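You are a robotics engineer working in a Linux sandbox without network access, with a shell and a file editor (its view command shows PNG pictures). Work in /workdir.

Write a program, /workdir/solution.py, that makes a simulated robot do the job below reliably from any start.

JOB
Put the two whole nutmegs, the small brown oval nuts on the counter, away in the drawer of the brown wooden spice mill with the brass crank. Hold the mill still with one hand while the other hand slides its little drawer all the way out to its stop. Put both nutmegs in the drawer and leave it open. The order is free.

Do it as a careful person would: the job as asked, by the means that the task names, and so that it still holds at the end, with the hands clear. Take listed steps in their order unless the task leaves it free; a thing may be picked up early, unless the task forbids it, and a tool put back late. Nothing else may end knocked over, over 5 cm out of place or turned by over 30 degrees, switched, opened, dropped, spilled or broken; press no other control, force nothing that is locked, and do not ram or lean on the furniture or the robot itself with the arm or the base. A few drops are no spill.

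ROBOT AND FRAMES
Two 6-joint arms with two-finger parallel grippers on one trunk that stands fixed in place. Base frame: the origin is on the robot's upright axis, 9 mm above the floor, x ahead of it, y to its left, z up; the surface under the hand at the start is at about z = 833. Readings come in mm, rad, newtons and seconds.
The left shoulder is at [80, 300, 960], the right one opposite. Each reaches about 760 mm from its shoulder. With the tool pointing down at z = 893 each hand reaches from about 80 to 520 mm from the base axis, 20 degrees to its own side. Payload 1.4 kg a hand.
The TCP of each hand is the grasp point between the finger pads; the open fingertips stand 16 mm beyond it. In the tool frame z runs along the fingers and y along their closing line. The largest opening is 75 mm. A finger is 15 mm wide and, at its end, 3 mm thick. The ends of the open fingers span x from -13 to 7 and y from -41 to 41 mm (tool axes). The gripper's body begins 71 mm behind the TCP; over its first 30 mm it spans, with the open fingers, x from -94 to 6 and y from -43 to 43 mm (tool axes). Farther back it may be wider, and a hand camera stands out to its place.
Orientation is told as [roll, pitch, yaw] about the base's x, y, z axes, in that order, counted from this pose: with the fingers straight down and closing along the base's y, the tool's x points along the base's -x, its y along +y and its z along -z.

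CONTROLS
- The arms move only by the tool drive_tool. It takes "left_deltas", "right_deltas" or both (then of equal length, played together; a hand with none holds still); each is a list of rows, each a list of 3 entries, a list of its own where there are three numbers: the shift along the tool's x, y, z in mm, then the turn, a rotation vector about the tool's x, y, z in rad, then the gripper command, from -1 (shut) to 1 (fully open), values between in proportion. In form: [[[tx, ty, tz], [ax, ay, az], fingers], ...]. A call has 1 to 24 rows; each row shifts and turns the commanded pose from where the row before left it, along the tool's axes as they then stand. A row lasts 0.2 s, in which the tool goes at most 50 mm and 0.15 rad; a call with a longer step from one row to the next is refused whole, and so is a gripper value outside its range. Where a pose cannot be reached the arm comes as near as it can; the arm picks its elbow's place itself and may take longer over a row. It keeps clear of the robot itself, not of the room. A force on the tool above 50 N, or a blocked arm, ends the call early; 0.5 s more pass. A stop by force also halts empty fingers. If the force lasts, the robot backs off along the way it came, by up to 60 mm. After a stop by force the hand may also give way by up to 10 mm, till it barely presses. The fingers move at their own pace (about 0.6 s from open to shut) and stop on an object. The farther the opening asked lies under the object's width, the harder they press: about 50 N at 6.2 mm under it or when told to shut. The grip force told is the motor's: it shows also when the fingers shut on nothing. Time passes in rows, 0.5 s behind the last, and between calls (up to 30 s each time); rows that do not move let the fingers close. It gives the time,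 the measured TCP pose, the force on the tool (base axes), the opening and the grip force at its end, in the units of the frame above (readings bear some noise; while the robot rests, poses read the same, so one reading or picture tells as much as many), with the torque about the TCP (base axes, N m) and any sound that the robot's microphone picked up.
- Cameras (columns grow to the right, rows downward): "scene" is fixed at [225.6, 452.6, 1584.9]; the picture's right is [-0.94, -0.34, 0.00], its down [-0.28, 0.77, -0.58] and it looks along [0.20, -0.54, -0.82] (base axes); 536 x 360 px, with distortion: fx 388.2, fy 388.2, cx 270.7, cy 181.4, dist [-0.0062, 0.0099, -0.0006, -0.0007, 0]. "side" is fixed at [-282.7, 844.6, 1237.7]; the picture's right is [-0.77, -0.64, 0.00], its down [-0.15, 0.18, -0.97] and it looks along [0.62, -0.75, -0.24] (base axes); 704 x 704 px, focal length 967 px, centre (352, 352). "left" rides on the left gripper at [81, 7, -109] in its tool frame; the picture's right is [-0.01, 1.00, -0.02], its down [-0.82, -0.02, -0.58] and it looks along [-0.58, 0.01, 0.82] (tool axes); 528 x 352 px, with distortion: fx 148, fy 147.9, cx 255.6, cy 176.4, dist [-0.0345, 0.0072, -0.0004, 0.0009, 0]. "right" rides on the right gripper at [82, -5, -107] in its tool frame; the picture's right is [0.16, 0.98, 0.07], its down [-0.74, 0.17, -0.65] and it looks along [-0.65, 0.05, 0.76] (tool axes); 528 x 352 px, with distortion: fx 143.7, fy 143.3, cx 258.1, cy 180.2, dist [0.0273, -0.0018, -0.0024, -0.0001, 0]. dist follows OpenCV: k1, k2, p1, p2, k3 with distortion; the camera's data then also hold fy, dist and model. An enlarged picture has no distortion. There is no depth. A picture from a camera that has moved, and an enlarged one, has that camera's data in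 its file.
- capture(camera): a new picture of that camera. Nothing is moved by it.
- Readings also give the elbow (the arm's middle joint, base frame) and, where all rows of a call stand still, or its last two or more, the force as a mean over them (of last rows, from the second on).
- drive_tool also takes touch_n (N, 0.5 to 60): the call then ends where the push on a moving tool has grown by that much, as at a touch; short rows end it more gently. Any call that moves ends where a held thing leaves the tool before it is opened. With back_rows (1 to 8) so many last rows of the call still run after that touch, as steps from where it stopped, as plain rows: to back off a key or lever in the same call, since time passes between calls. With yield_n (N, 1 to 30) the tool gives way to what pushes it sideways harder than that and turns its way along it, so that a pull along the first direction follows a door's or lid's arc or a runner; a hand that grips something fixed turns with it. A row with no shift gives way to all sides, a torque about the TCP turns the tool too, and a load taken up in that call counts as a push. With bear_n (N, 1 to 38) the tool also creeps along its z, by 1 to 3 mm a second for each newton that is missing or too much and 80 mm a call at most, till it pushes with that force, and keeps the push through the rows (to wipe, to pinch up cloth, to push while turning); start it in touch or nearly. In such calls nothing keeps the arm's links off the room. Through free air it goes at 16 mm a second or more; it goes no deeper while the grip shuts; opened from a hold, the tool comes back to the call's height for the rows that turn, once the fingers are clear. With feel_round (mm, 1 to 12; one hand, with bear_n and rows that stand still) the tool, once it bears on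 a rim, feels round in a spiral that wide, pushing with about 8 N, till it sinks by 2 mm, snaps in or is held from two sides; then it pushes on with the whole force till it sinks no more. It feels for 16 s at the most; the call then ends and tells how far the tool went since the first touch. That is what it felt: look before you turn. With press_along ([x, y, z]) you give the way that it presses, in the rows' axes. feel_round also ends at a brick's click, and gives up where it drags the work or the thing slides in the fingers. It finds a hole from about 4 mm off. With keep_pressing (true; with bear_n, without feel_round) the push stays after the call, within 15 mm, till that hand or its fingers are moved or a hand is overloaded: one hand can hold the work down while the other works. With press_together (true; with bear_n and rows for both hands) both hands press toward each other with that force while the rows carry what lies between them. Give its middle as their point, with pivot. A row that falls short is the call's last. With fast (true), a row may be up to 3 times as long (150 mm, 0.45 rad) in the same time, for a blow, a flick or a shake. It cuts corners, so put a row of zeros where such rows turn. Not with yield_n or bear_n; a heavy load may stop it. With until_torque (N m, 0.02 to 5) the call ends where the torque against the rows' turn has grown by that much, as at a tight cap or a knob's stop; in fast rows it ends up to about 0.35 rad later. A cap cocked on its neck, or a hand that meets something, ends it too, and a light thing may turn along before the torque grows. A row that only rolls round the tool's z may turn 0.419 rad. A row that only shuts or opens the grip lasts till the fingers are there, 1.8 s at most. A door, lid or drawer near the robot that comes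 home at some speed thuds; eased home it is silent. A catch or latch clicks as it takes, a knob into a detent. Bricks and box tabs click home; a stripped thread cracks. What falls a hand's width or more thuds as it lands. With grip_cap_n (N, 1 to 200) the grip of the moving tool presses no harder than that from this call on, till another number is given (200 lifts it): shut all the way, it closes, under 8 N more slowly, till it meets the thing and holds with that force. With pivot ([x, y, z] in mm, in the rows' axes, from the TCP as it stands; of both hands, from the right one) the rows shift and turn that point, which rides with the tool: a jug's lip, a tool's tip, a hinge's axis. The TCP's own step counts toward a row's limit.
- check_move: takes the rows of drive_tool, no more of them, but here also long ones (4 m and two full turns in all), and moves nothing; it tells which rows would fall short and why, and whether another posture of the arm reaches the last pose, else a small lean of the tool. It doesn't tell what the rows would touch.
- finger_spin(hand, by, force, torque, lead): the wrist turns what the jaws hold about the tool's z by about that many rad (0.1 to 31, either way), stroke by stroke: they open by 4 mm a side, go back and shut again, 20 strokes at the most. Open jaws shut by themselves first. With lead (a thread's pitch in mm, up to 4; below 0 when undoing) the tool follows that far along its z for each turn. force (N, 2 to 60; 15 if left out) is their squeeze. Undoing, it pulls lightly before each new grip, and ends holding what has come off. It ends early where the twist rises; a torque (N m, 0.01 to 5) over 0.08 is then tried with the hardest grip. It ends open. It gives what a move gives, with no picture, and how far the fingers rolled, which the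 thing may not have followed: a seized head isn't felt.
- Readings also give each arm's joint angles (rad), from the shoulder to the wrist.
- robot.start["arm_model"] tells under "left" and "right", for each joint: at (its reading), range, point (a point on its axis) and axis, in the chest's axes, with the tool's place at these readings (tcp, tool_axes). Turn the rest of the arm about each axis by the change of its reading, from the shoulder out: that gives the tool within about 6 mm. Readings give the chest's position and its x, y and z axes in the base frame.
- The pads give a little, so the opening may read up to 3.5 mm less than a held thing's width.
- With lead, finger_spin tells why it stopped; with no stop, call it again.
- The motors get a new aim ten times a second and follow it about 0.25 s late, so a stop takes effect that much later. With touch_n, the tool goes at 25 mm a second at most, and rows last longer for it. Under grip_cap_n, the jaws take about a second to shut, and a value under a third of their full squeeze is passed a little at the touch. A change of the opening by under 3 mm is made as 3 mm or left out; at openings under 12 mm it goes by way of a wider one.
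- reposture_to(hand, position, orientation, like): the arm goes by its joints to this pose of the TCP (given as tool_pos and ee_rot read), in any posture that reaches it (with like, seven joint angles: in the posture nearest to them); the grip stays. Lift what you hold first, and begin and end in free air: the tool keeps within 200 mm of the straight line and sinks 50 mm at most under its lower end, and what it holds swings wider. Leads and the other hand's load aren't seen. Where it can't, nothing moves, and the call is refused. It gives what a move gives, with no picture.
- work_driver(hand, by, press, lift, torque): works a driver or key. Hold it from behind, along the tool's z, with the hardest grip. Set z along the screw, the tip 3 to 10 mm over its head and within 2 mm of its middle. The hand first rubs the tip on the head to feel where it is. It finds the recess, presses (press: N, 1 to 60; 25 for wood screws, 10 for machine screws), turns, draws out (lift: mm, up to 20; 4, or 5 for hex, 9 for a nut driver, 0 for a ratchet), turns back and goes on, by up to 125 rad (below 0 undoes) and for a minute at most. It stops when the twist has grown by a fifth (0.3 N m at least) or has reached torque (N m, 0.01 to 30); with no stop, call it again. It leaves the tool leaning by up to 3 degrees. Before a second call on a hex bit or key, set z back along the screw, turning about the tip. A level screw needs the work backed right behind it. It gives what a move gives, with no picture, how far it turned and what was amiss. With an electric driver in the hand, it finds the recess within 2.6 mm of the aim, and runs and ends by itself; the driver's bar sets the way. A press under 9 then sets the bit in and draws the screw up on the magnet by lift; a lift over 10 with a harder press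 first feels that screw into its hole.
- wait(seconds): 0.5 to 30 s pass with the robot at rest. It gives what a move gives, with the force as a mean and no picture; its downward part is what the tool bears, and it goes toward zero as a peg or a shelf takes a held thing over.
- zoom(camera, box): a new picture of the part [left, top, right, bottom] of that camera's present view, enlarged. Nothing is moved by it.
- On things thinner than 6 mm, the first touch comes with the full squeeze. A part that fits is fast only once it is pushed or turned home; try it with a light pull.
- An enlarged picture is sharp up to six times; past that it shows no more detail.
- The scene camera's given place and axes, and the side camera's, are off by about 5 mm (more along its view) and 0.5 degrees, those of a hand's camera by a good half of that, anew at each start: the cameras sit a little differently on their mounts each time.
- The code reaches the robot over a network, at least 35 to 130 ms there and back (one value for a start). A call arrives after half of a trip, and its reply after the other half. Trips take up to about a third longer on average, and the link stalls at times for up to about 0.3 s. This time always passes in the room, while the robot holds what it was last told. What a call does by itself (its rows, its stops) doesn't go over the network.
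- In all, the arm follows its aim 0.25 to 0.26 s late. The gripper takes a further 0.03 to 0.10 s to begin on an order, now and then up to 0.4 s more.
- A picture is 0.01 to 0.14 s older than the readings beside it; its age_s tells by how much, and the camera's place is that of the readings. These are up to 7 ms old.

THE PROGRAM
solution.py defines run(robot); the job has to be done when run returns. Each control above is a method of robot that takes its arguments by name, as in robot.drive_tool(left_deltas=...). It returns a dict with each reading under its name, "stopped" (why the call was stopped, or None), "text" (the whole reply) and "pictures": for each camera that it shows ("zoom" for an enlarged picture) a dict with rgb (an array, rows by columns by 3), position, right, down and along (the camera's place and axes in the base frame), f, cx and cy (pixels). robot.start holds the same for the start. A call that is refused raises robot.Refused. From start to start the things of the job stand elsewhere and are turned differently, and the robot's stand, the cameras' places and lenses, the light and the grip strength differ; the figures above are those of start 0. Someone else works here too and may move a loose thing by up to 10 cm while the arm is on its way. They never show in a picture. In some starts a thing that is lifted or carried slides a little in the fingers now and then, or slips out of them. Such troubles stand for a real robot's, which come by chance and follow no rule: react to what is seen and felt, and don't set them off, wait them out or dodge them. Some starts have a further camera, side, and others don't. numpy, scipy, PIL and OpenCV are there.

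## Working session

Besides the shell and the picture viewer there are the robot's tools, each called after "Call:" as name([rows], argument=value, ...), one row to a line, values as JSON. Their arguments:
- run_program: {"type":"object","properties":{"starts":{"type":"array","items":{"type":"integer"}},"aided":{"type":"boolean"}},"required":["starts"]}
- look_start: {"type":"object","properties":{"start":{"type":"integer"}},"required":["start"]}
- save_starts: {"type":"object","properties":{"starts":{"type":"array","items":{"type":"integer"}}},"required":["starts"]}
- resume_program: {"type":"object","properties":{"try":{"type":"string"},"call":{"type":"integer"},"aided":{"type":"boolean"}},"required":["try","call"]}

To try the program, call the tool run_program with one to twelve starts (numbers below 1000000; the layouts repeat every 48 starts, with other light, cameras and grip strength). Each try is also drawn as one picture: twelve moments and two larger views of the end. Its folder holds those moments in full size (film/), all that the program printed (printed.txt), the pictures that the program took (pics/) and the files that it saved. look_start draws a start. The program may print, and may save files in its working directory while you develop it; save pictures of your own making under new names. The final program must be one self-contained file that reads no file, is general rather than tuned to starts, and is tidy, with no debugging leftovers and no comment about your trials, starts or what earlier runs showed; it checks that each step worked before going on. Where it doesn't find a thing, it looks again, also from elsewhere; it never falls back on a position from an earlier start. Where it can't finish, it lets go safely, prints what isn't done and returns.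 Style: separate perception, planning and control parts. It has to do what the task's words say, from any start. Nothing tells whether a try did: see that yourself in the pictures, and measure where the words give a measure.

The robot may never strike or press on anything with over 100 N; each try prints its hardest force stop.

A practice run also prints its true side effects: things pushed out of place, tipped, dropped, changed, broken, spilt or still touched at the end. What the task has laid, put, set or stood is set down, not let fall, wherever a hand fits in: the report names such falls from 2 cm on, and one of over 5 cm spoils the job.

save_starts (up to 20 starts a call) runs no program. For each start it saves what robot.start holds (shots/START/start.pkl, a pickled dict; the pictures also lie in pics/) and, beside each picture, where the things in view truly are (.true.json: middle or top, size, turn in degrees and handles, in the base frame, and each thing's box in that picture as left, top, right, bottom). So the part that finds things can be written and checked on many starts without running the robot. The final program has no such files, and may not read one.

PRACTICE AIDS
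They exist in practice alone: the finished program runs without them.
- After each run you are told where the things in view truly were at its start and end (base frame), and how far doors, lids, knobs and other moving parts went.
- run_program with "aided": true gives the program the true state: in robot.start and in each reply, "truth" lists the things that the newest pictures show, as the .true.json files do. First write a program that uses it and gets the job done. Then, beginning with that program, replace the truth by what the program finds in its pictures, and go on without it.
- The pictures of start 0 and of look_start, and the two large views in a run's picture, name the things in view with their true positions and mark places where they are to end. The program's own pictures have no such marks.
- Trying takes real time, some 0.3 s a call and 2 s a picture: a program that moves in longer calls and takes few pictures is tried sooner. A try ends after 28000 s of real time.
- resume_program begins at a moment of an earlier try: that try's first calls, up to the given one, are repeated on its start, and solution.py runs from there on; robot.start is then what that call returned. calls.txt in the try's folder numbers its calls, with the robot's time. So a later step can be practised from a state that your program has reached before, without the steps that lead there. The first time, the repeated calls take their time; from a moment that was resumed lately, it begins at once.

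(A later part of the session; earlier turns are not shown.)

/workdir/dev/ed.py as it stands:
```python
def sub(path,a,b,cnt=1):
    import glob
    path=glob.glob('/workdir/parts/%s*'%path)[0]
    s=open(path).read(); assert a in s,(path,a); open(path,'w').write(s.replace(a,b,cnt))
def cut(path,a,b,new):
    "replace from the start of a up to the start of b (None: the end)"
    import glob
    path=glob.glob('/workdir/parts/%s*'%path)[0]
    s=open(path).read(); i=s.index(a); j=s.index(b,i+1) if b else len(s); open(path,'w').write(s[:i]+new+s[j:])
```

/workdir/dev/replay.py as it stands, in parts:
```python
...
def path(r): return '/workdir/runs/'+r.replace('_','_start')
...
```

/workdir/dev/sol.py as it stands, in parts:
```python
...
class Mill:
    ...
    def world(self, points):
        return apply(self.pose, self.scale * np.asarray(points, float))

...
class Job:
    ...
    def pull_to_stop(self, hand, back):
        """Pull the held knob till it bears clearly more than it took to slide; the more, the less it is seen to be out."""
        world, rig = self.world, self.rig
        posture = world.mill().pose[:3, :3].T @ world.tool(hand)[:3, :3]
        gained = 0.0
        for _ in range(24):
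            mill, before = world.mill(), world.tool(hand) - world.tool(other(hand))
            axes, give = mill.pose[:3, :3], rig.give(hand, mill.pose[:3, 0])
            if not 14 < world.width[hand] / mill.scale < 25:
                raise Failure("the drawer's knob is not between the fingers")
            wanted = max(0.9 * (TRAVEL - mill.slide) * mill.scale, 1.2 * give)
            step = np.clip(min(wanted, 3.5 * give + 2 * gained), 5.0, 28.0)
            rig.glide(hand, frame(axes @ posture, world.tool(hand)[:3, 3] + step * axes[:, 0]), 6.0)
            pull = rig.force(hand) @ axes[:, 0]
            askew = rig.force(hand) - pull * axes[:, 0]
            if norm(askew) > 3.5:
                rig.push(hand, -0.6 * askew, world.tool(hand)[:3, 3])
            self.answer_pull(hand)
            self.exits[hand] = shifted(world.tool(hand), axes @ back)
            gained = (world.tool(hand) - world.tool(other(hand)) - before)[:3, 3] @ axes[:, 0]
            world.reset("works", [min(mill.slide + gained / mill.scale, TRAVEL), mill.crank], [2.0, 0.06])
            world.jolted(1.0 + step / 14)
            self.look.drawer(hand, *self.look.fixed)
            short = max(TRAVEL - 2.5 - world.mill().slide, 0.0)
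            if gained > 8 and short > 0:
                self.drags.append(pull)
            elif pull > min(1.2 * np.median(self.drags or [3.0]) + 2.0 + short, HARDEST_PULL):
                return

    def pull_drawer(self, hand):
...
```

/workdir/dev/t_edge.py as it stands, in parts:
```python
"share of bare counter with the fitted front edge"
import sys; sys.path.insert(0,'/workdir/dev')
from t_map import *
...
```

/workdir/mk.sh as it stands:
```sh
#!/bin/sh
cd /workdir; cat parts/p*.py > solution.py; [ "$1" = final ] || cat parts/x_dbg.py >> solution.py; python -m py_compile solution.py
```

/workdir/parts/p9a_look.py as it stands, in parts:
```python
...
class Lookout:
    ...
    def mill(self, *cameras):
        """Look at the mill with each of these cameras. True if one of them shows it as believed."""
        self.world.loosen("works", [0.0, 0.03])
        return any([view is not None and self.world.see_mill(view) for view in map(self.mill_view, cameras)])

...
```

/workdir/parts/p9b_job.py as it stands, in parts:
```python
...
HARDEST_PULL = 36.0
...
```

```bash
cd /workdir && cat > /tmp/e.py <<'EOF'
import sys; sys.path.insert(0,'/workdir/dev')
from ed import *
sub('p9b','''        """Pull the held knob till it bears clearly more than it took to slide; the more, the less it is seen to be out."""''',
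'''        """Pull the held knob till it bears clearly more than it took to slide, or the arm gets no further.

        The less the drawer is seen to be out, the harder the pull may become."""''')
sub('p9b','        gained = 0.0\n','        gained, progress = 0.0, []\n')
sub('p9b','''            if gained > 8 and short > 0:
                self.drags.append(pull)
            elif pull > min(1.2 * np.median(self.drags or [3.0]) + 2.0 + short, HARDEST_PULL):
                return
''','''            progress.append(world.mill().slide + pull)
            stalled = len(progress) > 3 and progress[-1] < progress[-4] + 1.0
            if gained > 8 and short > 0:
                self.drags.append(pull)
            elif stalled or pull > min(1.2 * np.median(self.drags or [3.0]) + 2.0 + short, HARDEST_PULL):
                return
''')
EOF
python /tmp/e.py; cat parts/p9a_look.py; cat parts/x_dbg.py | head -90
```

```text
AROUND_MILL = np.stack(grid([-80, 80], [-80, 90], [-10, 100]), -1).tolist() + [[-45, 0, 160], [0, 85, 205], [30, 40, 205]]


class Lookout:
    """Takes the pictures that the job needs and keeps the world and the planner's map up to date."""

    def __init__(self, rig):
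        self.rig, self.world, self.planner = rig, rig.world, rig.planner
        self.lenses = {camera: View(camera, picture) for camera, picture in rig.state["pictures"].items()}
        self.fixed = sorted(set(self.lenses) - set(HANDS))
        for hand in HANDS:
            self.world.see_fingers(self.lenses[hand])
        for view in self.lenses.values():
            self.world.masked(view)
        self.sights, self.first_mill = [], None
        self.eyes, self.doubted = [], []
        self.recognised = False

    def close_up(self, camera, points):
        """A new picture of the part of a camera's view where these points are; None if they are out of it."""
        lens = self.lenses[camera]
        pixels = lens.project(points, self.world.camera(lens))
        low, high = np.maximum(pixels.min(0), 0), np.minimum(pixels.max(0), lens.size)
        if (high - low).min() < 20:
            return None
        return self.rig.view(camera, [*low, *high] if ((high - low) / lens.size).max() < 0.8 else None)

    def mill_view(self, camera, mills=None):
        """A close-up of the mill, or of all these guesses of it."""
        return self.close_up(camera, np.vstack([mill.world(AROUND_MILL + [[mill.slide + 95, side, 20] for side in (-50, 50)])
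                                                for mill in mills or [self.world.mill()]]))

    def lock_on(self, camera):
        """Search a camera's whole view for the mill. True if it was found."""
        view = self.rig.view(camera)
        for mill in guess_mills(view, [self.world.counter()] if self.world.counter() else COUNTER_HEIGHTS):
            zoom = self.mill_view(camera, mill.facings())
            guess, count, share = self.world.fit_guess(zoom, mill) if zoom else (None, 0, 0.0)
            if count >= 110 and share > 0.66:
                self.world.adopt(guess)
                return True
        return False

    def find_mill(self):
        """Find the mill from the start, drawing the arms in and swinging them aside if they hide it."""
        found = any(self.lock_on(camera) for camera in self.fixed)
        for hand in HANDS:
            self.rig.draw_back(hand)
        for swing in (0.0, 0.5, -0.4):
            for hand, outward in zip(HANDS, (1, -1)):
                self.rig.follow(hand, [self.world.joints(hand), DRAWN_IN + swing * outward * np.eye(6)[0]])
            if found or any(self.lock_on(camera) for camera in self.fixed + list(HANDS)):
                views = [self.mill_view(camera, self.world.mill().facings()) for camera in self.lenses]
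                self.world.see_front([view for view in views if view])
                return
        raise Failure("the spice mill was not found")

    def mill(self, *cameras):
        """Look at the mill with each of these cameras. True if one of them shows it as believed."""
        self.world.loosen("works", [0.0, 0.03])
        return any([view is not None and self.world.see_mill(view) for view in map(self.mill_view, cameras)])

    def refind_mill(self):
        """Look at the mill with all cameras, and search for it if it has been moved. True if it was seen."""
        cameras = self.fixed + list(HANDS)
        return self.mill(*cameras) or (not self.world.carrier and any(map(self.lock_on, cameras)))

    def drawer(self, *cameras):
        """How far the drawer is out, going by these cameras, or by all."""
        self.world.see_drawer([view for view in map(self.mill_view, cameras or self.lenses) if view])
        return min(self.world.mill().slide, TRAVEL + 0.5)

    def aim_at(self, nutmeg):
        """Make this nutmeg the one that is followed."""
        self.world.reset("nutmeg", [*nutmeg[:2], NUTMEG * self.world.mill().scale], [8.0, 8.0, 0.6])
        self.recognised = False
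        self.nutmeg("scene")

    def nutmeg(self, camera):
        """Look for the nutmeg aimed at; a hand looks farther round if it is not in its place. True if it was seen."""
        world = self.world
        others = [nutmeg for nutmeg in self.planner.nutmegs if norm(nutmeg - world.nutmeg()) > 12]
        for reach in (22.0, 140.0)[:1 + (camera in HANDS)]:
            view = self.close_up(camera, world.nutmeg() + (reach + 45) * heading(np.arange(8) * np.pi / 4))
            if view is None:
                continue
            seen = [(norm(place - world.nutmeg()), pixel)
                    for pixel, place in zip(*spot_nutmegs(view, world.mill(), world.counter()))
                    if all(norm(place - nutmeg) > min(norm(place - world.nutmeg()), 30) for nutmeg in others)]
            away, pixel = min(seen, key=lambda entry: entry[0], default=(np.inf, None))
            if away > reach:
                tracking = self.recognised and camera in HANDS
                away, pixel = 0.0, track_nutmeg(view, world.mill(), world.nutmeg()) if tracking else None
            if pixel is not None:
                off_sight = norm(np.cross(apply(inverse(view.pose), world.nutmeg()), view.rays(pixel)))
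                world.loosen("nutmeg", np.array([1, 1, 0]) * (away if away > 14 and off_sight > 11 else 0.5))
                world.see_nutmeg(view, pixel)
                self.planner.nutmegs, self.recognised = others + [world.nutmeg()], True
                return True
        self.doubted += [world.nutmeg()] * (camera in HANDS and not self.recognised)
        return False

    def strays(self):
        """The nutmegs that two cameras show on the counter near the drawer."""
        mill = self.world.mill()
        below = mill.world([mill.slide + 20, 0, 0])
        views = [self.close_up(camera, below + 170 * heading(np.arange(8) * np.pi / 4)) for camera in self.lenses]
        found = agreed_nutmegs([view for view in views if view], mill, self.world.counter(), 1.0)
        return [nutmeg for nutmeg in found if norm(nutmeg - below) < 150]

    def rest(self, *hands):
        for hand in hands:
            self.rig.travel(hand, self.planner.rest(hand, self.lenses["scene"].pose[:3, 3]))

    def overview(self, camera):
        """A camera's whole view, placed by the mill where that shows; the map is made from those that are well placed."""
        self.mill(camera)
        view = self.rig.view(camera)
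        if self.world.aim_doubt(view) < 0.022:
            self.sights.append((view, counter_marks(view, self.world.mill(), self.world.counter())))
        return view

    def overlook(self, hand, target):
        """Take a hand's camera to where it looks down on a target, and return that view."""
        self.rig.opening[hand] = 0.0
        self.rig.travel(hand, self.planner.viewpoint(hand, self.lenses[hand], target, self.eyes))
        view = self.overview(hand)
        self.eyes.append(view.pose[:3, 3])
        return view

    def chart(self, views, wanted):
        """Make the planner's map and its list of nutmegs anew."""
        for view, _ in self.sights:
            if view.camera in self.fixed:
                view.pose = self.world.camera(view)
        found = agreed_nutmegs(views, self.world.mill(), self.world.counter())
        found.sort(key=lambda place: sum(norm(place - doubted) < 25 for doubted in self.doubted))
        room = self.planner.room
        self.planner.nutmegs = [place for place in found
                                if lies_free(self.sights, place) and not (room and room.depth(place) < -10)][:wanted]
        self.planner.room = Room(self.sights, self.first_mill, self.world.counter(), self.planner.nutmegs)

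    def survey(self, wanted):
        """Look over the counter from several places, until so many nutmegs have been seen from near by."""
        world, planner = self.world, self.planner
        first, views = self.first_mill is None, []
        if first:
            self.first_mill, views = world.mill(), [self.lenses[camera] for camera in self.fixed]
            self.sights = [(view, counter_marks(world.balanced(view), world.mill(), world.counter())) for view in views]
        views += [self.overview(camera) for camera in self.fixed + list(HANDS)]
        self.chart(views, wanted)
        foot = world.mill().pose[:3, 3]
        for hand in HANDS:
            if first or len(planner.nutmegs) < wanted:
                views.append(self.overlook(hand, foot))
                self.rest(hand)
                self.chart(views, wanted)
        aside = np.cross(UP, planner.room.inward)
        unseen = sorted((foot + step * aside for step in (-500, -250, 250, 500)), key=norm)
        visited = []
        for _ in range(6):
            new = [nutmeg for nutmeg in planner.nutmegs if all(norm(nutmeg - place) > 150 for place in visited)]
            if not new and (len(planner.nutmegs) == wanted or not unseen):
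                break
            visited.append(new[0] if new else unseen.pop(0))
            hand = min(HANDS, key=lambda name: norm(world.bodies[name].arm.base - visited[-1]))
            views.append(self.overlook(hand, visited[-1]))
            self.chart(views, wanted)
            self.rest(hand)

import pickle, builtins, time, traceback
np.set_printoptions(precision=1,suppress=True,linewidth=200)
_out=open("out.txt","w"); SPY=None; _depth=[0]
def say(*a): builtins.print(' '*_depth[0]+'#%d'%(len(SPY.log)-1 if SPY else 0),*a,file=_out,flush=True)
def print(*a): builtins.print(*a); say('PRINT',*a)
def things(r):
    T=r.get('truth',[]); return T['things'] if isinstance(T,dict) else T
class Spy:
    def __init__(s,robot): s.r=robot; s.start=robot.start; s.Refused=robot.Refused; s.log=[('start',{},robot.start)]; s.last=robot.start
    def __getattr__(s,name):
        def call(**kw):
            R=getattr(s.r,name)(**kw); s.log.append((name,kw,{**R,'pictures':{c:{k:v for k,v in p.items() if k!='rgb'} for c,p in R['pictures'].items()}})); s.last=R
            if name=='drive_tool':
                for h in HANDS:
                    if h+'_deltas' in kw:
                        extra=[l for l in R['text'].split('\n') if not l.startswith(('t:','left_','right_','chest')) and 'joints allow' not in l]
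                        say('.' if not extra else '!','%s n%d t%.0f'%(h[0],len(kw[h+'_deltas']),R['t']),np.array(R[h+'_tool_pos']),'F',np.array(R[h+'_contact_force']),'w',R[h+'_width'],int(R[h+'_grip_force']),' | '.join(extra)[:200])
            return R
        return call
_pos=[None]
def mill_err(w):
    T=things(SPY.last); m=[o for o in T if o['name']=='spice mill']; M=w.mill()
    t='z%.0f tilt%.0f slide %.1f'%(w['mill'][2],np.degrees(norm(w['mill'][3:5])),M.slide)
    if m:
        m=m[0]; key=(m['centre'][:2],m['yaw'])
        if key!=_pos[0]: _pos[0]=key; t+=' @%d,%d,%d'%(*key[0],key[1])
        t+=' ERR %s yaw%.0f (foot %d tilt %d) s%.3f'%(M.world([0,0,71.1])-m['centre'],np.degrees(wrap(bearing(M.pose[:3,0])-np.radians(m['yaw']-90))),m['foot_top_z'][0],m['tilt'],M.scale*142.2/m['size'][2])
    for o in T:
        if 'now' in o and 'mill' in o['name'] and o['now']: t+=' %s %.0f/%.0f'%(o['name'][11:],o['now'],o['shut_open'][1])
    return t
def spy_on(cls,name,before=None,after=None):
    f=getattr(cls,name)
    def g(s,*a,**k):
        if before: say(name,before(s,*a,**k))
        _depth[0]+=bool(before); t=time.process_time()
        try: r=f(s,*a,**k)
        finally: _depth[0]-=bool(before)
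        if after: say(name,'->',after(s,r,*a,**k),'' if time.process_time()-t<3 else '[%.0fs]'%(time.process_time()-t))
        return r
    setattr(cls,name,g)
def _haul(P,H,*a):
    if H is None: return None
    if isinstance(H,tuple): return _haul(P,H[0])+' TURN'*H[1]
    o=offset(H.places[-1],H.places[0]); return '%s m%.1f n%d d%d t%d%s'%(H.hand[0],H.grip.merit,len(H.places),norm(o[:2]),np.degrees(o[2]),'' if P.borne(H.places[-1]) else ' AIR')
def nut_err(p):
    N=[np.array(o['centre']) for o in things(SPY.last) if o['name']=='nutmeg']
    return min((p-n for n in N),key=norm) if N else p
_fits=[]
_fm=World.fit_mill
def _fit(s,v):
    r=_fm(s,v); _fits.append('%d/%.2f'%r[1:]); return r
World.fit_mill=_fit
def _pop():
    t=' '.join(_fits); _fits.clear(); return t
for n in 'take_mill lift_mill carry_mill set_mill_down release_mill park_mill pull_drawer open_drawer pick_nutmeg roll_nutmeg bring_nutmeg recover inspect'.split():
    if hasattr(Job,n): spy_on(Job,n,lambda s,*a,**k:[x for x in a if isinstance(x,str)] or '')
spy_on(Job,'approach',lambda s,h,g,loc,*a,**k:'%s merit %.1f z%s y%s'%(h,g.merit,(loc()@g.poses)[:3,2],(loc()@g.poses)[:3,1]))
spy_on(Lookout,'survey',lambda s,*a:a)
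spy_on(Lookout,'chart',None,lambda s,r,*a:[nut_err(n).round().tolist() for n in s.planner.nutmegs])
spy_on(Lookout,'lock_on',None,lambda s,r,c:'%s %s %s %s'%(c,r,_pop(),mill_err(s.world) if r else ''))
spy_on(Lookout,'nutmeg',None,lambda s,r,c:'%s %s'%(r,nut_err(s.world.nutmeg())))
spy_on(World,'see_mill',None,lambda s,r,v:'%s %s %s %s'%(v.camera,'ok' if r else 'NO',_pop(),mill_err(s) if r else ''))
spy_on(World,'see_drawer',None,lambda s,r,v:'%.1f'%s['works'][0])
spy_on(Planner,'opening',None,_haul); spy_on(Planner,'parking',None,_haul)
spy_on(Planner,'errand',None,lambda s,r:r); spy_on(Planner,'way_to',None,lambda s,r,h,*a:'%s %d'%(h,len(r)))
spy_on(Rig,'move',None,lambda s,r,h,t,*a,**k:'%.1f mm %.1f deg'%(r,np.degrees(gap(s.world.tool(h),t)[1])))
spy_on(World,'feel_counter',lambda s,h:'believed %.1f over'%((apply(s.tool(h),s.bodies[h].hand(s.width[h])[0])[:,2]-s.bodies[h].hand(0)[1]).min()-s.counter()))
spy_on(Job,'pick_nutmeg',None,lambda s,r,h,n:'w %.1f'%(s.world.width[h]))
spy_on(Job,'put_nutmeg_in',None,lambda s,r:'spot %s'%(s.stowed[-1]/s.world.mill().scale-[0,0,25.3]))
spy_on(Lookout,'strays',None,lambda s,r:r)
spy_on(Planner,'clearing',None,lambda s,r:r)
_run=run
def run(robot):
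    global SPY
    SPY=Spy(robot)
    try: _run(SPY); say('END t',[R['t'] for _,_,R in SPY.log if 't' in R][-1],'cpu %.0f'%time.process_time())
    except Exception: say('CRASH',traceback.format_exc()); builtins.print('CRASH')
    finally:
        if type(robot).__name__!='Replay': pickle.dump(SPY.log,open('log.pkl','wb'))
spy_on(Job,'answer_pull',None,lambda s,r,h:'%.1f'%s.answered)
```

```bash
cd /workdir && grep -n "stalled" parts/p9b_job.py && ./mk.sh && echo built
```

```text
212:            stalled = len(progress) > 3 and progress[-1] < progress[-4] + 1.0
215:            elif stalled or pull > min(1.2 * np.median(self.drags or [3.0]) + 2.0 + short, HARDEST_PULL):
built
```

Call:
run_program(starts=[339,343,345,347,350,351,352,353,354,355,356,357], aided=true)

```text
start 339: the program ran to its end; ended at 432 s after 333 calls; force stops 0; side effects: none; picture: runs/024_start339/film.png
truly, at the start (base frame, mm): spice mill middle [384.0, 638.0, 1055.0], turned 83.0 degrees; spice mill drawer middle [406.0, 636.0, 1003.0], slid to 0.0 (shut 0.0, open 75.0); nutmeg middle [273.0, 847.0, 984.0], turned 59.0 degrees; nutmeg middle [144.0, 639.0, 984.0], turned 102.0 degrees; spice mill crank middle [391.0, 691.0, 1163.0], turned to 0.0 degrees (shut 0.0, open 360.0); box of biscotti middle [11.0, 851.0, 1064.0], turned -65.0 degrees; open-bay cabinet drawer middle [539.0, 568.0, 806.0], slid to 0.0 (shut 0.0, open 554.0)
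truly, at the end (base frame, mm): spice mill middle [381.0, 643.0, 1055.0], turned 78.0 degrees; spice mill drawer middle [476.0, 622.0, 1003.0], slid to 74.6 (shut 0.0, open 75.0); nutmeg middle [484.0, 605.0, 1002.0], turned 62.0 degrees; spice mill drawer top [460.0, 626.0, 992.0], turned 78.0 degrees; nutmeg middle [484.0, 629.0, 1002.0], turned -161.0 degrees; spice mill crank middle [392.0, 695.0, 1163.0], turned to 0.4 degrees (shut 0.0, open 360.0)
truly, parts that move: spice mill drawer slides from 0 (shut) to 75 (open) mm: 0 at the start, 0 to 74.6 on the way, 74.6 at the end; spice mill crank turns from 0 (shut) to 360 (open) degrees: 0 at the start, 0 to 0.4 on the way, 0.4 at the end; open-bay cabinet drawer slides from 0 (shut) to 554 (open) mm: 0 at the start, 0 to 0 on the way, 0 at the end; rice cooker cook button slides from 0 (shut) to 2 (open) mm: -0 at the start, -0 to -0 on the way, -0 at the end; blender speed dial turns from 0 (shut) to 120 (open) degrees: 0 at the start, 0 to 0 on the way, 0 at the end; blender jug beater turns from 0 (shut) to 360 (open) degrees: 0 at the start, 0 to 0 on the way, 0 at the end; wide drawer cabinet top drawer slides from 0 (shut) to 554 (open) mm: 0 at the start, 0 to 0 on the way, 0 at the end
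Setback: stopped in row 9 (left hand): the held thing left the tool; the commanded pose is now the measured one.

start 343: the program ran to its end; ended at 226 s after 181 calls; force stops 0; side effects: none; picture: runs/024_start343/film.png
truly, at the start (base frame, mm): spice mill middle [463.0, -188.0, 927.0], turned -96.0 degrees; spice mill drawer middle [444.0, -186.0, 881.0], slid to 0.0 (shut 0.0, open 65.0); nutmeg middle [512.0, 45.0, 864.0], turned 3.0 degrees; spice mill drawer top [458.0, -188.0, 872.0], turned -96.0 degrees; nutmeg middle [602.0, 37.0, 864.0], turned 134.0 degrees; spice mill crank middle [458.0, -234.0, 1021.0], turned to 0.0 degrees (shut 0.0, open 360.0); bottle of lemon juice middle [620.0, 189.0, 934.0], turned 136.0 degrees; strawberry middle [630.0, -488.0, 872.0], turned -157.0 degrees; bag of nuts middle [525.0, 534.0, 949.0], turned -39.0 degrees; wide drawer cabinet top drawer middle [597.0, 320.0, 708.0], slid to 0.0 (shut 0.0, open 486.0); strawberry middle [618.0, -533.0, 872.0], turned 73.0 degrees; berry dish middle [662.0, -510.0, 866.0], turned 3.0 degrees; strawberry middle [660.0, -535.0, 873.0], turned 121.0 degrees; strawberry middle [679.0, -486.0, 873.0], turned -21.0 degrees; open-bay cabinet drawer middle [632.0, -284.0, 708.0], slid to 0.0 (shut 0.0, open 486.0); strawberry middle [703.0, -527.0, 870.0], turned 86.0 degrees
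truly, at the end (base frame, mm): spice mill middle [462.0, -188.0, 927.0], turned -96.0 degrees; spice mill drawer middle [378.0, -180.0, 881.0], slid to 65.4 (shut 0.0, open 65.0); nutmeg middle [404.0, -189.0, 881.0], turned -3.0 degrees; spice mill drawer top [391.0, -181.0, 872.0], turned -96.0 degrees; nutmeg middle [365.0, -168.0, 882.0], turned 104.0 degrees; spice mill crank middle [457.0, -235.0, 1021.0], turned to -0.0 degrees (shut 0.0, open 360.0); olive oil bottle middle [200.0, 684.0, 981.0], turned -87.0 degrees; bag of nuts middle [525.0, 534.0, 949.0], turned -39.0 degrees; salt bottle middle [335.0, 713.0, 948.0], turned -107.0 degrees; bottle of lemon juice middle [620.0, 189.0, 934.0], turned 136.0 degrees
truly, parts that move: spice mill drawer slides from 0 (shut) to 65 (open) mm: 0 at the start, 0 to 65.4 on the way, 65.4 at the end; spice mill crank turns from 0 (shut) to 360 (open) degrees: 0 at the start, 0 to 0 on the way, -0 at the end; wide drawer cabinet top drawer slides from 0 (shut) to 486 (open) mm: 0 at the start, 0 to 0 on the way, 0 at the end; open-bay cabinet drawer slides from 0 (shut) to 486 (open) mm: 0 at the start, 0 to 0 on the way, 0 at the end; rice cooker cook button slides from 0 (shut) to 1 (open) mm: -0 at the start, -0 to -0 on the way, -0 at the end; blender speed dial turns from 0 (shut) to 120 (open) degrees: 0 at the start, 0 to 0 on the way, 0 at the end

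start 345: the program ran to its end; ended at 346 s after 258 calls; force stops 0; side effects: none; picture: runs/024_start345/film.png
truly, at the start (base frame, mm): spice mill middle [296.0, -609.0, 1025.0], turned -5.0 degrees; spice mill drawer middle [294.0, -631.0, 974.0], slid to 0.0 (shut 0.0, open 72.0); nutmeg middle [611.0, -541.0, 955.0], turned -41.0 degrees; nutmeg middle [557.0, -366.0, 955.0], turned 43.0 degrees; jar of apricot jam middle [95.0, -749.0, 994.0], turned -18.0 degrees; spice mill crank middle [347.0, -614.0, 1129.0], turned to 0.0 degrees (shut 0.0, open 360.0); strawberry middle [78.0, -874.0, 964.0], turned 149.0 degrees; strawberry middle [29.0, -892.0, 964.0], turned 19.0 degrees; berry dish middle [78.0, -917.0, 958.0], turned -51.0 degrees; strawberry middle [110.0, -916.0, 965.0], turned -75.0 degrees; open-bay cabinet drawer middle [263.0, -745.0, 783.0], slid to 0.0 (shut 0.0, open 537.0); blender speed dial middle [307.0, -955.0, 1032.0], turned to 0.0 degrees (shut 0.0, open 120.0)
truly, at the end (base frame, mm): spice mill middle [294.0, -585.0, 1025.0], turned -17.0 degrees; spice mill drawer middle [267.0, -675.0, 974.0], slid to 72.3 (shut 0.0, open 72.0); nutmeg middle [260.0, -682.0, 974.0], turned -91.0 degrees; spice mill drawer top [272.0, -660.0, 964.0], turned -17.0 degrees; nutmeg middle [293.0, -658.0, 973.0], turned -52.0 degrees; spice mill crank middle [344.0, -600.0, 1129.0], turned to -0.0 degrees (shut 0.0, open 360.0); box of cocoa middle [651.0, -204.0, 1010.0], turned -69.0 degrees
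truly, parts that move: spice mill drawer slides from 0 (shut) to 72 (open) mm: 0 at the start, 0 to 72.3 on the way, 72.3 at the end; spice mill crank turns from 0 (shut) to 360 (open) degrees: 0 at the start, 0 to 0 on the way, -0 at the end; open-bay cabinet drawer slides from 0 (shut) to 537 (open) mm: 0 at the start, 0 to 0 on the way, 0 at the end; blender speed dial turns from 0 (shut) to 120 (open) degrees: 0 at the start, 0 to 0 on the way, 0 at the end; rice cooker cook button slides from 0 (shut) to 2 (open) mm: -0 at the start, -0 to -0 on the way, -0 at the end; blender jug beater turns from 0 (shut) to 360 (open) degrees: -0 at the start, -0 to -0 on the way, -0 at the end; wide drawer cabinet top drawer slides from 0 (shut) to 537 (open) mm: 0 at the start, 0 to 0 on the way, 0 at the end

start 347: the program ran to its end; ended at 452 s after 321 calls; force stops 0; side effects: none; picture: runs/024_start347/film.png
truly, at the start (base frame, mm): spice mill middle [333.0, -549.0, 1057.0], turned 82.0 degrees; spice mill drawer middle [354.0, -552.0, 1005.0], slid to 0.0 (shut 0.0, open 75.0); nutmeg middle [601.0, -454.0, 986.0], turned -115.0 degrees; nutmeg middle [524.0, -307.0, 986.0], turned 16.0 degrees; jar of plum jam middle [746.0, -342.0, 1026.0], turned -45.0 degrees; spice mill crank middle [340.0, -496.0, 1165.0], turned to 0.0 degrees (shut 0.0, open 360.0); wide drawer cabinet top drawer middle [762.0, -271.0, 807.0], slid to 0.0 (shut 0.0, open 557.0); olive oil bottle middle [727.0, 345.0, 1119.0], turned -131.0 degrees; clay dish middle [768.0, -646.0, 991.0], turned -41.0 degrees
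truly, at the end (base frame, mm): spice mill middle [336.0, -549.0, 1057.0], turned 83.0 degrees; spice mill drawer middle [432.0, -561.0, 1005.0], slid to 74.9 (shut 0.0, open 75.0); nutmeg middle [441.0, -555.0, 1004.0], turned 43.0 degrees; spice mill drawer top [417.0, -559.0, 994.0], turned 83.0 degrees; nutmeg middle [390.0, -534.0, 1004.0], turned 67.0 degrees; spice mill crank middle [343.0, -496.0, 1165.0], turned to -0.0 degrees (shut 0.0, open 360.0)
truly, parts that move: spice mill drawer slides from 0 (shut) to 75 (open) mm: 0 at the start, 0 to 74.9 on the way, 74.9 at the end; spice mill crank turns from 0 (shut) to 360 (open) degrees: 0 at the start, -0.1 to 0 on the way, -0 at the end; wide drawer cabinet top drawer slides from 0 (shut) to 557 (open) mm: 0 at the start, 0 to 0 on the way, 0 at the end; rice cooker cook button slides from 0 (shut) to 2 (open) mm: -0 at the start, -0 to -0 on the way, -0 at the end; open-bay cabinet drawer slides from 0 (shut) to 557 (open) mm: 0 at the start, 0 to 0 on the way, 0 at the end; blender speed dial turns from 0 (shut) to 120 (open) degrees: 0 at the start, 0 to 0 on the way, 0 at the end

start 350: the program ran to its end; ended at 304 s after 225 calls; force stops 0; side effects: none; picture: runs/024_start350/film.png
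truly, at the start (base frame, mm): spice mill middle [300.0, 711.0, 1061.0], turned 14.0 degrees; spice mill drawer middle [305.0, 690.0, 1009.0], slid to 0.0 (shut 0.0, open 74.0); nutmeg middle [48.0, 649.0, 990.0], turned -110.0 degrees; nutmeg middle [175.0, 738.0, 990.0], turned -66.0 degrees
truly, at the end (base frame, mm): spice mill middle [312.0, 698.0, 1061.0], turned 1.0 degrees; spice mill drawer middle [315.0, 602.0, 1009.0], slid to 74.1 (shut 0.0, open 74.0); nutmeg middle [312.0, 606.0, 1009.0], turned -127.0 degrees; spice mill drawer top [314.0, 617.0, 998.0], turned 1.0 degrees; nutmeg middle [332.0, 594.0, 1009.0], turned -55.0 degrees; spice mill crank middle [365.0, 699.0, 1168.0], turned to -0.1 degrees (shut 0.0, open 360.0); bottle of tonic water middle [-104.0, 615.0, 1104.0], turned -55.0 degrees
truly, parts that move: spice mill drawer slides from 0 (shut) to 74 (open) mm: 0 at the start, 0 to 74.3 on the way, 74.1 at the end; spice mill crank turns from 0 (shut) to 360 (open) degrees: 0 at the start, -0.1 to 0 on the way, -0.1 at the end; open-bay cabinet drawer slides from 0 (shut) to 552 (open) mm: 0 at the start, 0 to 0 on the way, 0 at the end; rice cooker cook button slides from 0 (shut) to 2 (open) mm: -0 at the start, -0 to -0 on the way, -0 at the end; blender speed dial turns from 0 (shut) to 120 (open) degrees: 0 at the start, 0 to 0 on the way, 0 at the end; wide drawer cabinet top drawer slides from 0 (shut) to 552 (open) mm: 0 at the start, 0 to 0 on the way, 0 at the end

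start 351: the program ran to its end; ended at 344 s after 290 calls; force stops 0; side effects: none; picture: runs/024_start351/film.png
truly, at the start (base frame, mm): spice mill middle [586.0, -189.0, 956.0], turned 60.0 degrees; spice mill drawer middle [604.0, -199.0, 908.0], slid to 0.0 (shut 0.0, open 68.0); nutmeg middle [573.0, 54.0, 890.0], turned -152.0 degrees; spice mill drawer top [591.0, -192.0, 898.0], turned 60.0 degrees; nutmeg middle [420.0, 0.0, 890.0], turned -32.0 degrees; open-bay cabinet drawer middle [607.0, -327.0, 728.0], slid to 0.0 (shut 0.0, open 505.0); strawberry middle [582.0, -537.0, 899.0], turned -163.0 degrees; bag of nuts middle [587.0, 530.0, 979.0], turned -45.0 degrees; wide drawer cabinet top drawer middle [638.0, 301.0, 728.0], slid to 0.0 (shut 0.0, open 505.0); spice mill crank middle [610.0, -147.0, 1053.0], turned to 0.0 degrees (shut 0.0, open 360.0); strawberry middle [564.0, -583.0, 899.0], turned 67.0 degrees; berry dish middle [613.0, -564.0, 893.0], turned -3.0 degrees; strawberry middle [632.0, -541.0, 900.0], turned -27.0 degrees; strawberry middle [608.0, -589.0, 900.0], turned 115.0 degrees; olive oil bottle middle [268.0, 722.0, 1012.0], turned -93.0 degrees; strawberry middle [653.0, -586.0, 897.0], turned 80.0 degrees
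truly, at the end (base frame, mm): spice mill middle [585.0, -189.0, 956.0], turned 60.0 degrees; spice mill drawer middle [662.0, -232.0, 908.0], slid to 68.0 (shut 0.0, open 68.0); nutmeg middle [646.0, -214.0, 907.0], turned 63.0 degrees; spice mill drawer top [649.0, -225.0, 898.0], turned 60.0 degrees; nutmeg middle [660.0, -243.0, 907.0], turned 55.0 degrees; olive oil bottle middle [268.0, 722.0, 1012.0], turned -93.0 degrees; bag of nuts middle [587.0, 530.0, 979.0], turned -45.0 degrees; spice mill crank middle [609.0, -147.0, 1053.0], turned to -0.0 degrees (shut 0.0, open 360.0); strawberry middle [582.0, -537.0, 899.0], turned -163.0 degrees; strawberry middle [564.0, -583.0, 899.0], turned 67.0 degrees; salt bottle middle [410.0, 736.0, 978.0], turned -113.0 degrees
truly, parts that move: spice mill drawer slides from 0 (shut) to 68 (open) mm: 0 at the start, 0 to 68 on the way, 68 at the end; open-bay cabinet drawer slides from 0 (shut) to 505 (open) mm: 0 at the start, 0 to 0 on the way, 0 at the end; wide drawer cabinet top drawer slides from 0 (shut) to 505 (open) mm: 0 at the start, 0 to 0 on the way, 0 at the end; spice mill crank turns from 0 (shut) to 360 (open) degrees: 0 at the start, 0 to 0 on the way, -0 at the end; rice cooker cook button slides from 0 (shut) to 1 (open) mm: -0 at the start, -0 to -0 on the way, -0 at the end; blender speed dial turns from 0 (shut) to 120 (open) degrees: 0 at the start, 0 to 0 on the way, 0 at the end; blender jug beater turns from 0 (shut) to 360 (open) degrees: 0 at the start, 0 to 0 on the way, 0 at the end

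start 352: the program ran to its end; ended at 393 s after 321 calls; force stops 0; side effects: none; picture: runs/024_start352/film.png
truly, at the start (base frame, mm): spice mill middle [626.0, -137.0, 1031.0], turned -138.0 degrees; spice mill drawer middle [612.0, -121.0, 981.0], slid to 0.0 (shut 0.0, open 72.0); nutmeg middle [696.0, 136.0, 962.0], turned -23.0 degrees; spice mill drawer top [622.0, -133.0, 970.0], turned -138.0 degrees; nutmeg middle [530.0, 64.0, 962.0], turned -76.0 degrees; can of garden peas middle [576.0, 201.0, 1009.0], turned -58.0 degrees; spice mill crank middle [588.0, -172.0, 1136.0], turned to 0.0 degrees (shut 0.0, open 360.0)
truly, at the end (base frame, mm): spice mill middle [627.0, -139.0, 1031.0], turned -136.0 degrees; spice mill drawer middle [562.0, -71.0, 981.0], slid to 72.4 (shut 0.0, open 72.0); nutmeg middle [572.0, -94.0, 980.0], turned 69.0 degrees; spice mill drawer top [573.0, -82.0, 970.0], turned -136.0 degrees; nutmeg middle [592.0, -64.0, 981.0], turned -134.0 degrees; can of garden peas middle [576.0, 201.0, 1009.0], turned -58.0 degrees; spice mill crank middle [590.0, -174.0, 1136.0], turned to 0.1 degrees (shut 0.0, open 360.0)
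truly, parts that move: spice mill drawer slides from 0 (shut) to 72 (open) mm: 0 at the start, 0 to 72.4 on the way, 72.4 at the end; spice mill crank turns from 0 (shut) to 360 (open) degrees: 0 at the start, 0 to 0.1 on the way, 0.1 at the end; open-bay cabinet drawer slides from 0 (shut) to 538 (open) mm: 0 at the start, 0 to 0 on the way, 0 at the end; blender speed dial turns from 0 (shut) to 120 (open) degrees: 0 at the start, 0 to 0 on the way, 0 at the end; rice cooker cook button slides from 0 (shut) to 2 (open) mm: -0 at the start, -0 to -0 on the way, -0 at the end; wide drawer cabinet top drawer slides from 0 (shut) to 538 (open) mm: 0 at the start, 0 to 0 on the way, 0 at the end
Setback: no hand can take a nutmeg to the drawer.
Setback: no hand can take a nutmeg to the drawer.
Setback: no hand can take a nutmeg to the drawer.
Setback: stopped in row 8 (left hand): the held thing left the tool; the commanded pose is now the measured one.

start 353: the program ran to its end; ended at 276 s after 205 calls; force stops 0; side effects: none; picture: runs/024_start353/film.png
truly, at the start (base frame, mm): spice mill middle [451.0, -265.0, 963.0], turned 128.0 degrees; spice mill drawer middle [467.0, -253.0, 916.0], slid to 0.0 (shut 0.0, open 68.0); nutmeg middle [561.0, 125.0, 899.0], turned -60.0 degrees; nutmeg middle [497.0, -15.0, 899.0], turned 40.0 degrees; spice mill crank middle [422.0, -227.0, 1061.0], turned to 0.0 degrees (shut 0.0, open 360.0); bag of nuts middle [530.0, 505.0, 986.0], turned -42.0 degrees; strawberry middle [569.0, -557.0, 907.0], turned -160.0 degrees; open-bay cabinet drawer middle [585.0, -347.0, 737.0], slid to 0.0 (shut 0.0, open 503.0); wide drawer cabinet top drawer middle [590.0, 280.0, 737.0], slid to 0.0 (shut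 0.0, open 503.0); strawberry middle [554.0, -604.0, 907.0], turned 70.0 degrees; bottle of hot sauce middle [649.0, 298.0, 961.0], turned 112.0 degrees; berry dish middle [601.0, -583.0, 901.0], turned 0.0 degrees; strawberry middle [620.0, -559.0, 908.0], turned -24.0 degrees; strawberry middle [597.0, -608.0, 908.0], turned 118.0 degrees; olive oil bottle middle [204.0, 682.0, 1019.0], turned -90.0 degrees; strawberry middle [642.0, -603.0, 905.0], turned 82.0 degrees
truly, at the end (base frame, mm): spice mill middle [452.0, -265.0, 963.0], turned 127.0 degrees; spice mill drawer middle [521.0, -212.0, 916.0], slid to 67.7 (shut 0.0, open 68.0); nutmeg middle [519.0, -197.0, 915.0], turned -21.0 degrees; spice mill drawer top [510.0, -220.0, 906.0], turned 127.0 degrees; nutmeg middle [514.0, -248.0, 915.0], turned 22.0 degrees; spice mill crank middle [423.0, -226.0, 1061.0], turned to 0.0 degrees (shut 0.0, open 360.0); olive oil bottle middle [204.0, 682.0, 1019.0], turned -90.0 degrees; bag of nuts middle [530.0, 505.0, 986.0], turned -42.0 degrees; salt bottle middle [345.0, 703.0, 985.0], turned -110.0 degrees; strawberry middle [569.0, -557.0, 907.0], turned -160.0 degrees; strawberry middle [554.0, -604.0, 907.0], turned 70.0 degrees; bottle of hot sauce middle [649.0, 298.0, 961.0], turned 112.0 degrees
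truly, parts that move: spice mill drawer slides from 0 (shut) to 68 (open) mm: 0 at the start, 0 to 67.7 on the way, 67.7 at the end; spice mill crank turns from 0 (shut) to 360 (open) degrees: 0 at the start, 0 to 0 on the way, 0 at the end; open-bay cabinet drawer slides from 0 (shut) to 503 (open) mm: 0 at the start, 0 to 0 on the way, 0 at the end; wide drawer cabinet top drawer slides from 0 (shut) to 503 (open) mm: 0 at the start, 0 to 0 on the way, 0 at the end; blender speed dial turns from 0 (shut) to 120 (open) degrees: 0 at the start, 0 to 0 on the way, 0 at the end; rice cooker cook button slides from 0 (shut) to 1 (open) mm: -0 at the start, -0 to -0 on the way, -0 at the end

start 354: the program ran to its end; ended at 309 s after 242 calls; force stops 0; side effects: none; picture: runs/024_start354/film.png
truly, at the start (base frame, mm): spice mill middle [527.0, 442.0, 1060.0], turned -8.0 degrees; spice mill drawer middle [524.0, 421.0, 1007.0], slid to 0.0 (shut 0.0, open 75.0); nutmeg middle [367.0, 742.0, 988.0], turned 165.0 degrees; nutmeg middle [380.0, 589.0, 988.0], turned 95.0 degrees
truly, at the end (base frame, mm): spice mill middle [515.0, 441.0, 1060.0], turned -8.0 degrees; spice mill drawer middle [502.0, 345.0, 1007.0], slid to 75.4 (shut 0.0, open 75.0); nutmeg middle [483.0, 359.0, 1007.0], turned 86.0 degrees; spice mill drawer top [504.0, 360.0, 996.0], turned -8.0 degrees; nutmeg middle [510.0, 342.0, 1006.0], turned 143.0 degrees; spice mill crank middle [568.0, 434.0, 1169.0], turned to -0.0 degrees (shut 0.0, open 360.0)
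truly, parts that move: spice mill drawer slides from 0 (shut) to 75 (open) mm: 0 at the start, 0 to 75.4 on the way, 75.4 at the end; spice mill crank turns from 0 (shut) to 360 (open) degrees: 0 at the start, 0 to 0 on the way, -0 at the end; rice cooker cook button slides from 0 (shut) to 2 (open) mm: -0 at the start, -0 to -0 on the way, -0 at the end; open-bay cabinet drawer slides from 0 (shut) to 560 (open) mm: 0 at the start, 0 to 0 on the way, 0 at the end; blender speed dial turns from 0 (shut) to 120 (open) degrees: 0 at the start, 0 to 0 on the way, 0 at the end; wide drawer cabinet top drawer slides from 0 (shut) to 560 (open) mm: 0 at the start, 0 to 0 on the way, 0 at the end

start 355: the program ran to its end; ended at 358 s after 287 calls; force stops 0; side effects: none; picture: runs/024_start355/film.png
truly, at the start (base frame, mm): spice mill middle [639.0, -360.0, 1045.0], turned -141.0 degrees; spice mill drawer middle [625.0, -344.0, 993.0], slid to 0.0 (shut 0.0, open 74.0); nutmeg middle [694.0, 9.0, 974.0], turned 146.0 degrees; spice mill drawer top [635.0, -355.0, 983.0], turned -141.0 degrees; nutmeg middle [519.0, -148.0, 974.0], turned 34.0 degrees; olive oil bottle middle [276.0, 600.0, 1105.0], turned -86.0 degrees; bag of nuts middle [643.0, 433.0, 1070.0], turned -38.0 degrees; honey jar middle [558.0, -28.0, 1014.0], turned -24.0 degrees; salt bottle middle [428.0, 633.0, 1069.0], turned -106.0 degrees; spice mill crank middle [598.0, -393.0, 1150.0], turned to 0.0 degrees (shut 0.0, open 360.0); lid middle [558.0, -28.0, 1061.0], turned -24.0 degrees; wide drawer cabinet top drawer middle [726.0, 193.0, 798.0], slid to 0.0 (shut 0.0, open 547.0); box of cake mix middle [699.0, 186.0, 1061.0], turned -29.0 degrees
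truly, at the end (base frame, mm): spice mill middle [640.0, -360.0, 1045.0], turned -141.0 degrees; spice mill drawer middle [581.0, -286.0, 993.0], slid to 73.6 (shut 0.0, open 74.0); nutmeg middle [569.0, -302.0, 992.0], turned 112.0 degrees; spice mill drawer top [590.0, -298.0, 983.0], turned -141.0 degrees; nutmeg middle [601.0, -312.0, 992.0], turned 3.0 degrees; olive oil bottle middle [276.0, 600.0, 1105.0], turned -86.0 degrees; salt bottle middle [428.0, 633.0, 1069.0], turned -106.0 degrees; spice mill crank middle [600.0, -393.0, 1150.0], turned to 0.1 degrees (shut 0.0, open 360.0); slotted spoon middle [313.0, 732.0, 1135.0], turned 118.0 degrees; cooking spoon middle [372.0, 714.0, 1142.0], turned -152.0 degrees; wood utensil crock middle [351.0, 752.0, 1063.0], turned 4.0 degrees; bag of nuts middle [643.0, 433.0, 1070.0], turned -38.0 degrees
truly, parts that move: spice mill drawer slides from 0 (shut) to 74 (open) mm: 0 at the start, 0 to 73.6 on the way, 73.6 at the end; spice mill crank turns from 0 (shut) to 360 (open) degrees: 0 at the start, 0 to 0.1 on the way, 0.1 at the end; wide drawer cabinet top drawer slides from 0 (shut) to 547 (open) mm: 0 at the start, 0 to 0 on the way, 0 at the end; rice cooker cook button slides from 0 (shut) to 2 (open) mm: -0 at the start, -0 to -0 on the way, -0 at the end; open-bay cabinet drawer slides from 0 (shut) to 547 (open) mm: 0 at the start, 0 to 0 on the way, 0 at the end; blender speed dial turns from 0 (shut) to 120 (open) degrees: 0 at the start, 0 to 0 on the way, 0 at the end
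Setback: no hand can take a nutmeg to the drawer.

start 356: the program ran to its end; ended at 473 s after 360 calls; force stops 0; side effects: none; picture: runs/024_start356/film.png
truly, at the start (base frame, mm): spice mill middle [367.0, 598.0, 1050.0], turned 178.0 degrees; spice mill drawer middle [367.0, 620.0, 999.0], slid to 0.0 (shut 0.0, open 74.0); nutmeg middle [363.0, 809.0, 980.0], turned -50.0 degrees; nutmeg middle [170.0, 609.0, 980.0], turned 49.0 degrees; spice mill crank middle [315.0, 600.0, 1156.0], turned to 0.0 degrees (shut 0.0, open 360.0); box of wafers middle [520.0, 396.0, 1048.0], turned 82.0 degrees; wide drawer cabinet top drawer middle [95.0, 910.0, 804.0], slid to 0.0 (shut 0.0, open 546.0); baking powder tin middle [595.0, 556.0, 1036.0], turned 139.0 degrees; lid middle [595.0, 556.0, 1096.0], turned 139.0 degrees
truly, at the end (base frame, mm): spice mill middle [354.0, 598.0, 1050.0], turned 172.0 degrees; spice mill drawer middle [367.0, 692.0, 999.0], slid to 73.5 (shut 0.0, open 74.0); nutmeg middle [382.0, 682.0, 999.0], turned 73.0 degrees; spice mill drawer top [365.0, 677.0, 988.0], turned 172.0 degrees; nutmeg middle [339.0, 689.0, 998.0], turned 123.0 degrees; box of wafers middle [520.0, 396.0, 1048.0], turned 82.0 degrees; spice mill crank middle [303.0, 610.0, 1156.0], turned to -5.6 degrees (shut 0.0, open 360.0); baking powder tin middle [595.0, 556.0, 1036.0], turned 139.0 degrees; lid middle [595.0, 556.0, 1096.0], turned 139.0 degrees
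truly, parts that move: spice mill drawer slides from 0 (shut) to 74 (open) mm: 0 at the start, 0 to 73.5 on the way, 73.5 at the end; spice mill crank turns from 0 (shut) to 360 (open) degrees: 0 at the start, -5.7 to 0 on the way, -5.6 at the end; wide drawer cabinet top drawer slides from 0 (shut) to 546 (open) mm: 0 at the start, 0 to 0 on the way, 0 at the end; rice cooker cook button slides from 0 (shut) to 2 (open) mm: -0 at the start, -0 to -0 on the way, -0 at the end; open-bay cabinet drawer slides from 0 (shut) to 546 (open) mm: 0 at the start, 0 to 0 on the way, 0 at the end; blender speed dial turns from 0 (shut) to 120 (open) degrees: 0 at the start, 0 to 0 on the way, 0 at the end

start 357: the program ran to its end; ended at 297 s after 209 calls; force stops 0; side effects: none; picture: runs/024_start357/film.png
truly, at the start (base frame, mm): spice mill middle [505.0, -41.0, 945.0], turned 55.0 degrees; spice mill drawer middle [521.0, -53.0, 898.0], slid to 0.0 (shut 0.0, open 67.0); nutmeg middle [663.0, -14.0, 881.0], turned 164.0 degrees; spice mill drawer top [510.0, -45.0, 888.0], turned 55.0 degrees; nutmeg middle [459.0, 135.0, 881.0], turned 48.0 degrees; bag of nuts middle [569.0, 548.0, 968.0], turned -42.0 degrees; open-bay cabinet drawer middle [631.0, -299.0, 720.0], slid to 0.0 (shut 0.0, open 501.0); wide drawer cabinet top drawer middle [631.0, 324.0, 720.0], slid to 0.0 (shut 0.0, open 501.0); strawberry middle [617.0, -509.0, 889.0], turned -160.0 degrees; strawberry middle [601.0, -556.0, 889.0], turned 70.0 degrees; spice mill crank middle [533.0, -2.0, 1042.0], turned to 0.0 degrees (shut 0.0, open 360.0); berry dish middle [649.0, -534.0, 883.0], turned 0.0 degrees; strawberry middle [667.0, -510.0, 890.0], turned -24.0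 degrees; strawberry middle [645.0, -559.0, 890.0], turned 118.0 degrees; olive oil bottle middle [243.0, 722.0, 1001.0], turned -90.0 degrees
truly, at the end (base frame, mm): spice mill middle [506.0, -40.0, 945.0], turned 53.0 degrees; spice mill drawer middle [576.0, -93.0, 898.0], slid to 67.4 (shut 0.0, open 67.0); nutmeg middle [586.0, -80.0, 898.0], turned 17.0 degrees; spice mill drawer top [565.0, -84.0, 888.0], turned 53.0 degrees; nutmeg middle [575.0, -61.0, 898.0], turned -11.0 degrees; olive oil bottle middle [243.0, 722.0, 1001.0], turned -90.0 degrees; bag of nuts middle [569.0, 548.0, 968.0], turned -42.0 degrees; strawberry middle [617.0, -509.0, 889.0], turned -160.0 degrees; spice mill crank middle [535.0, -2.0, 1042.0], turned to 0.0 degrees (shut 0.0, open 360.0); salt bottle middle [384.0, 743.0, 967.0], turned -110.0 degrees
truly, parts that move: spice mill drawer slides from 0 (shut) to 67 (open) mm: 0 at the start, 0 to 67.4 on the way, 67.4 at the end; open-bay cabinet drawer slides from 0 (shut) to 501 (open) mm: 0 at the start, 0 to 0 on the way, 0 at the end; wide drawer cabinet top drawer slides from 0 (shut) to 501 (open) mm: 0 at the start, 0 to 0 on the way, 0 at the end; spice mill crank turns from 0 (shut) to 360 (open) degrees: 0 at the start, 0 to 0 on the way, 0 at the end; rice cooker cook button slides from 0 (shut) to 1 (open) mm: -0 at the start, -0 to -0 on the way, -0 at the end; blender speed dial turns from 0 (shut) to 120 (open) degrees: 0 at the start, 0 to 0 on the way, 0 at the end
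```

```bash
cd /workdir && python dev/ev.py 024 | cut -c1-520
```

```text
024_339 L3: survey10 take40(mill@47 2mm +3°) LIFT49 down74 pull87(drawer 74) LIFT138 down156 rel165 pick170 set183(fall 13) pick200 set217(fall 15) take233 LIFT245 BACK255 rel262 survey271 take279 LIFT288 down309 rel317 | #254 Setback: stopped in row 9 (left hand): the held thing left the tool; the commanded pose is now the measured one. #333 END t 428.9 cpu 72
024_343 L7: survey11 take37 pull48(drawer 65) rel99 pick104 set120(fall 11) pick138 set152(fall 17) | #181 END t 221.3 cpu 43
024_345 L9: survey10 take40 LIFT51 down77 pull86(drawer 72) LIFT139 down166 rel174 pick179 set192(fall 14) pick209 set231(fall 19) | #258 END t 341.5 cpu 55
024_347 L11: survey10 take38 LIFT47 down69 rel78 pick83 set97(fall 2) take110 pull120(drawer 74) LIFT163 down186 rel196 pick201 set215(fall 21) pick232 set249(fall 17) take265 LIFT278 down299 rel307 | #321 END t 448.8 cpu 63
024_350 L14: survey10 take38 LIFT48 pull71(drawer 74, mill@81 6mm +0°) LIFT124 down146 rel157 pick162 set175(fall 15) pick190 set203(fall 18) | #225 END t 298.8 cpu 49
024_351 L15: survey11 take41 LIFT50 down74 pull84(drawer 68) LIFT129 down145 rel155 pick160 set175(fall 22) pick196 set213(fall 18) take228 LIFT239 down262 rel274 | #290 END t 341.4 cpu 52
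024_352 L16: survey11 take41(mill@50 2mm +2°) pull52(drawer 72) rel126 pick131 set152(fall 17) BACK168 survey177 BACK189 survey198 BACK210 survey219 pick233 set254 BACK255 survey267 pick279 set292(fall 22) | #167 Setback: no hand can take a nutmeg to the drawer. #188 Setback: no hand can take a nutmeg to the drawer. #209 Setback: no hand can take a nutmeg to the drawer. #254 Setback: stopped in row 8 (left hand): the held thing left the tool; the commanded pose is now the measured one. #321 END t 386.8 cpu 73
024_353 L17: survey11 take41 pull52(drawer 67) rel118 pick123 set139(fall 16) pick159 set178(fall 28) | #205 END t 269.8 cpu 48
024_354 L18: survey11 take44 LIFT57 down77 pull88(drawer 75) LIFT135 down154 rel166 pick171 set184(fall 1) pick200 set213(fall 20) | #242 END t 303.5 cpu 48
024_355 L19: survey11 take41 LIFT50 down71 pull81(drawer 73) LIFT125 down144 rel154 pick159 set176(fall 15) BACK194 survey203 pick215 set230(fall 1) pick242 set259(fall 19) | #193 Setback: no hand can take a nutmeg to the drawer. #287 END t 353.6 cpu 58
024_356 L20: survey10 take39(crank -5, mill@50 1mm +3°) LIFT52 down73 rel81 take86 LIFT96 down114 pull124(drawer 73) LIFT172 down189 rel197 pick202 set217(fall 19) pick235 set250(fall 20) take267 LIFT277 down297 rel305 take310 LIFT320 down336 rel344 | #360 END t 469.8 cpu 75
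024_357 L21: survey11 take41(mill@53 1mm -2°) pull55(drawer 67) rel98 pick103 set118(fall 17) pick134 set154(fall 1) pick164 set179(fall 19) | #209 END t 291.6 cpu 51
```

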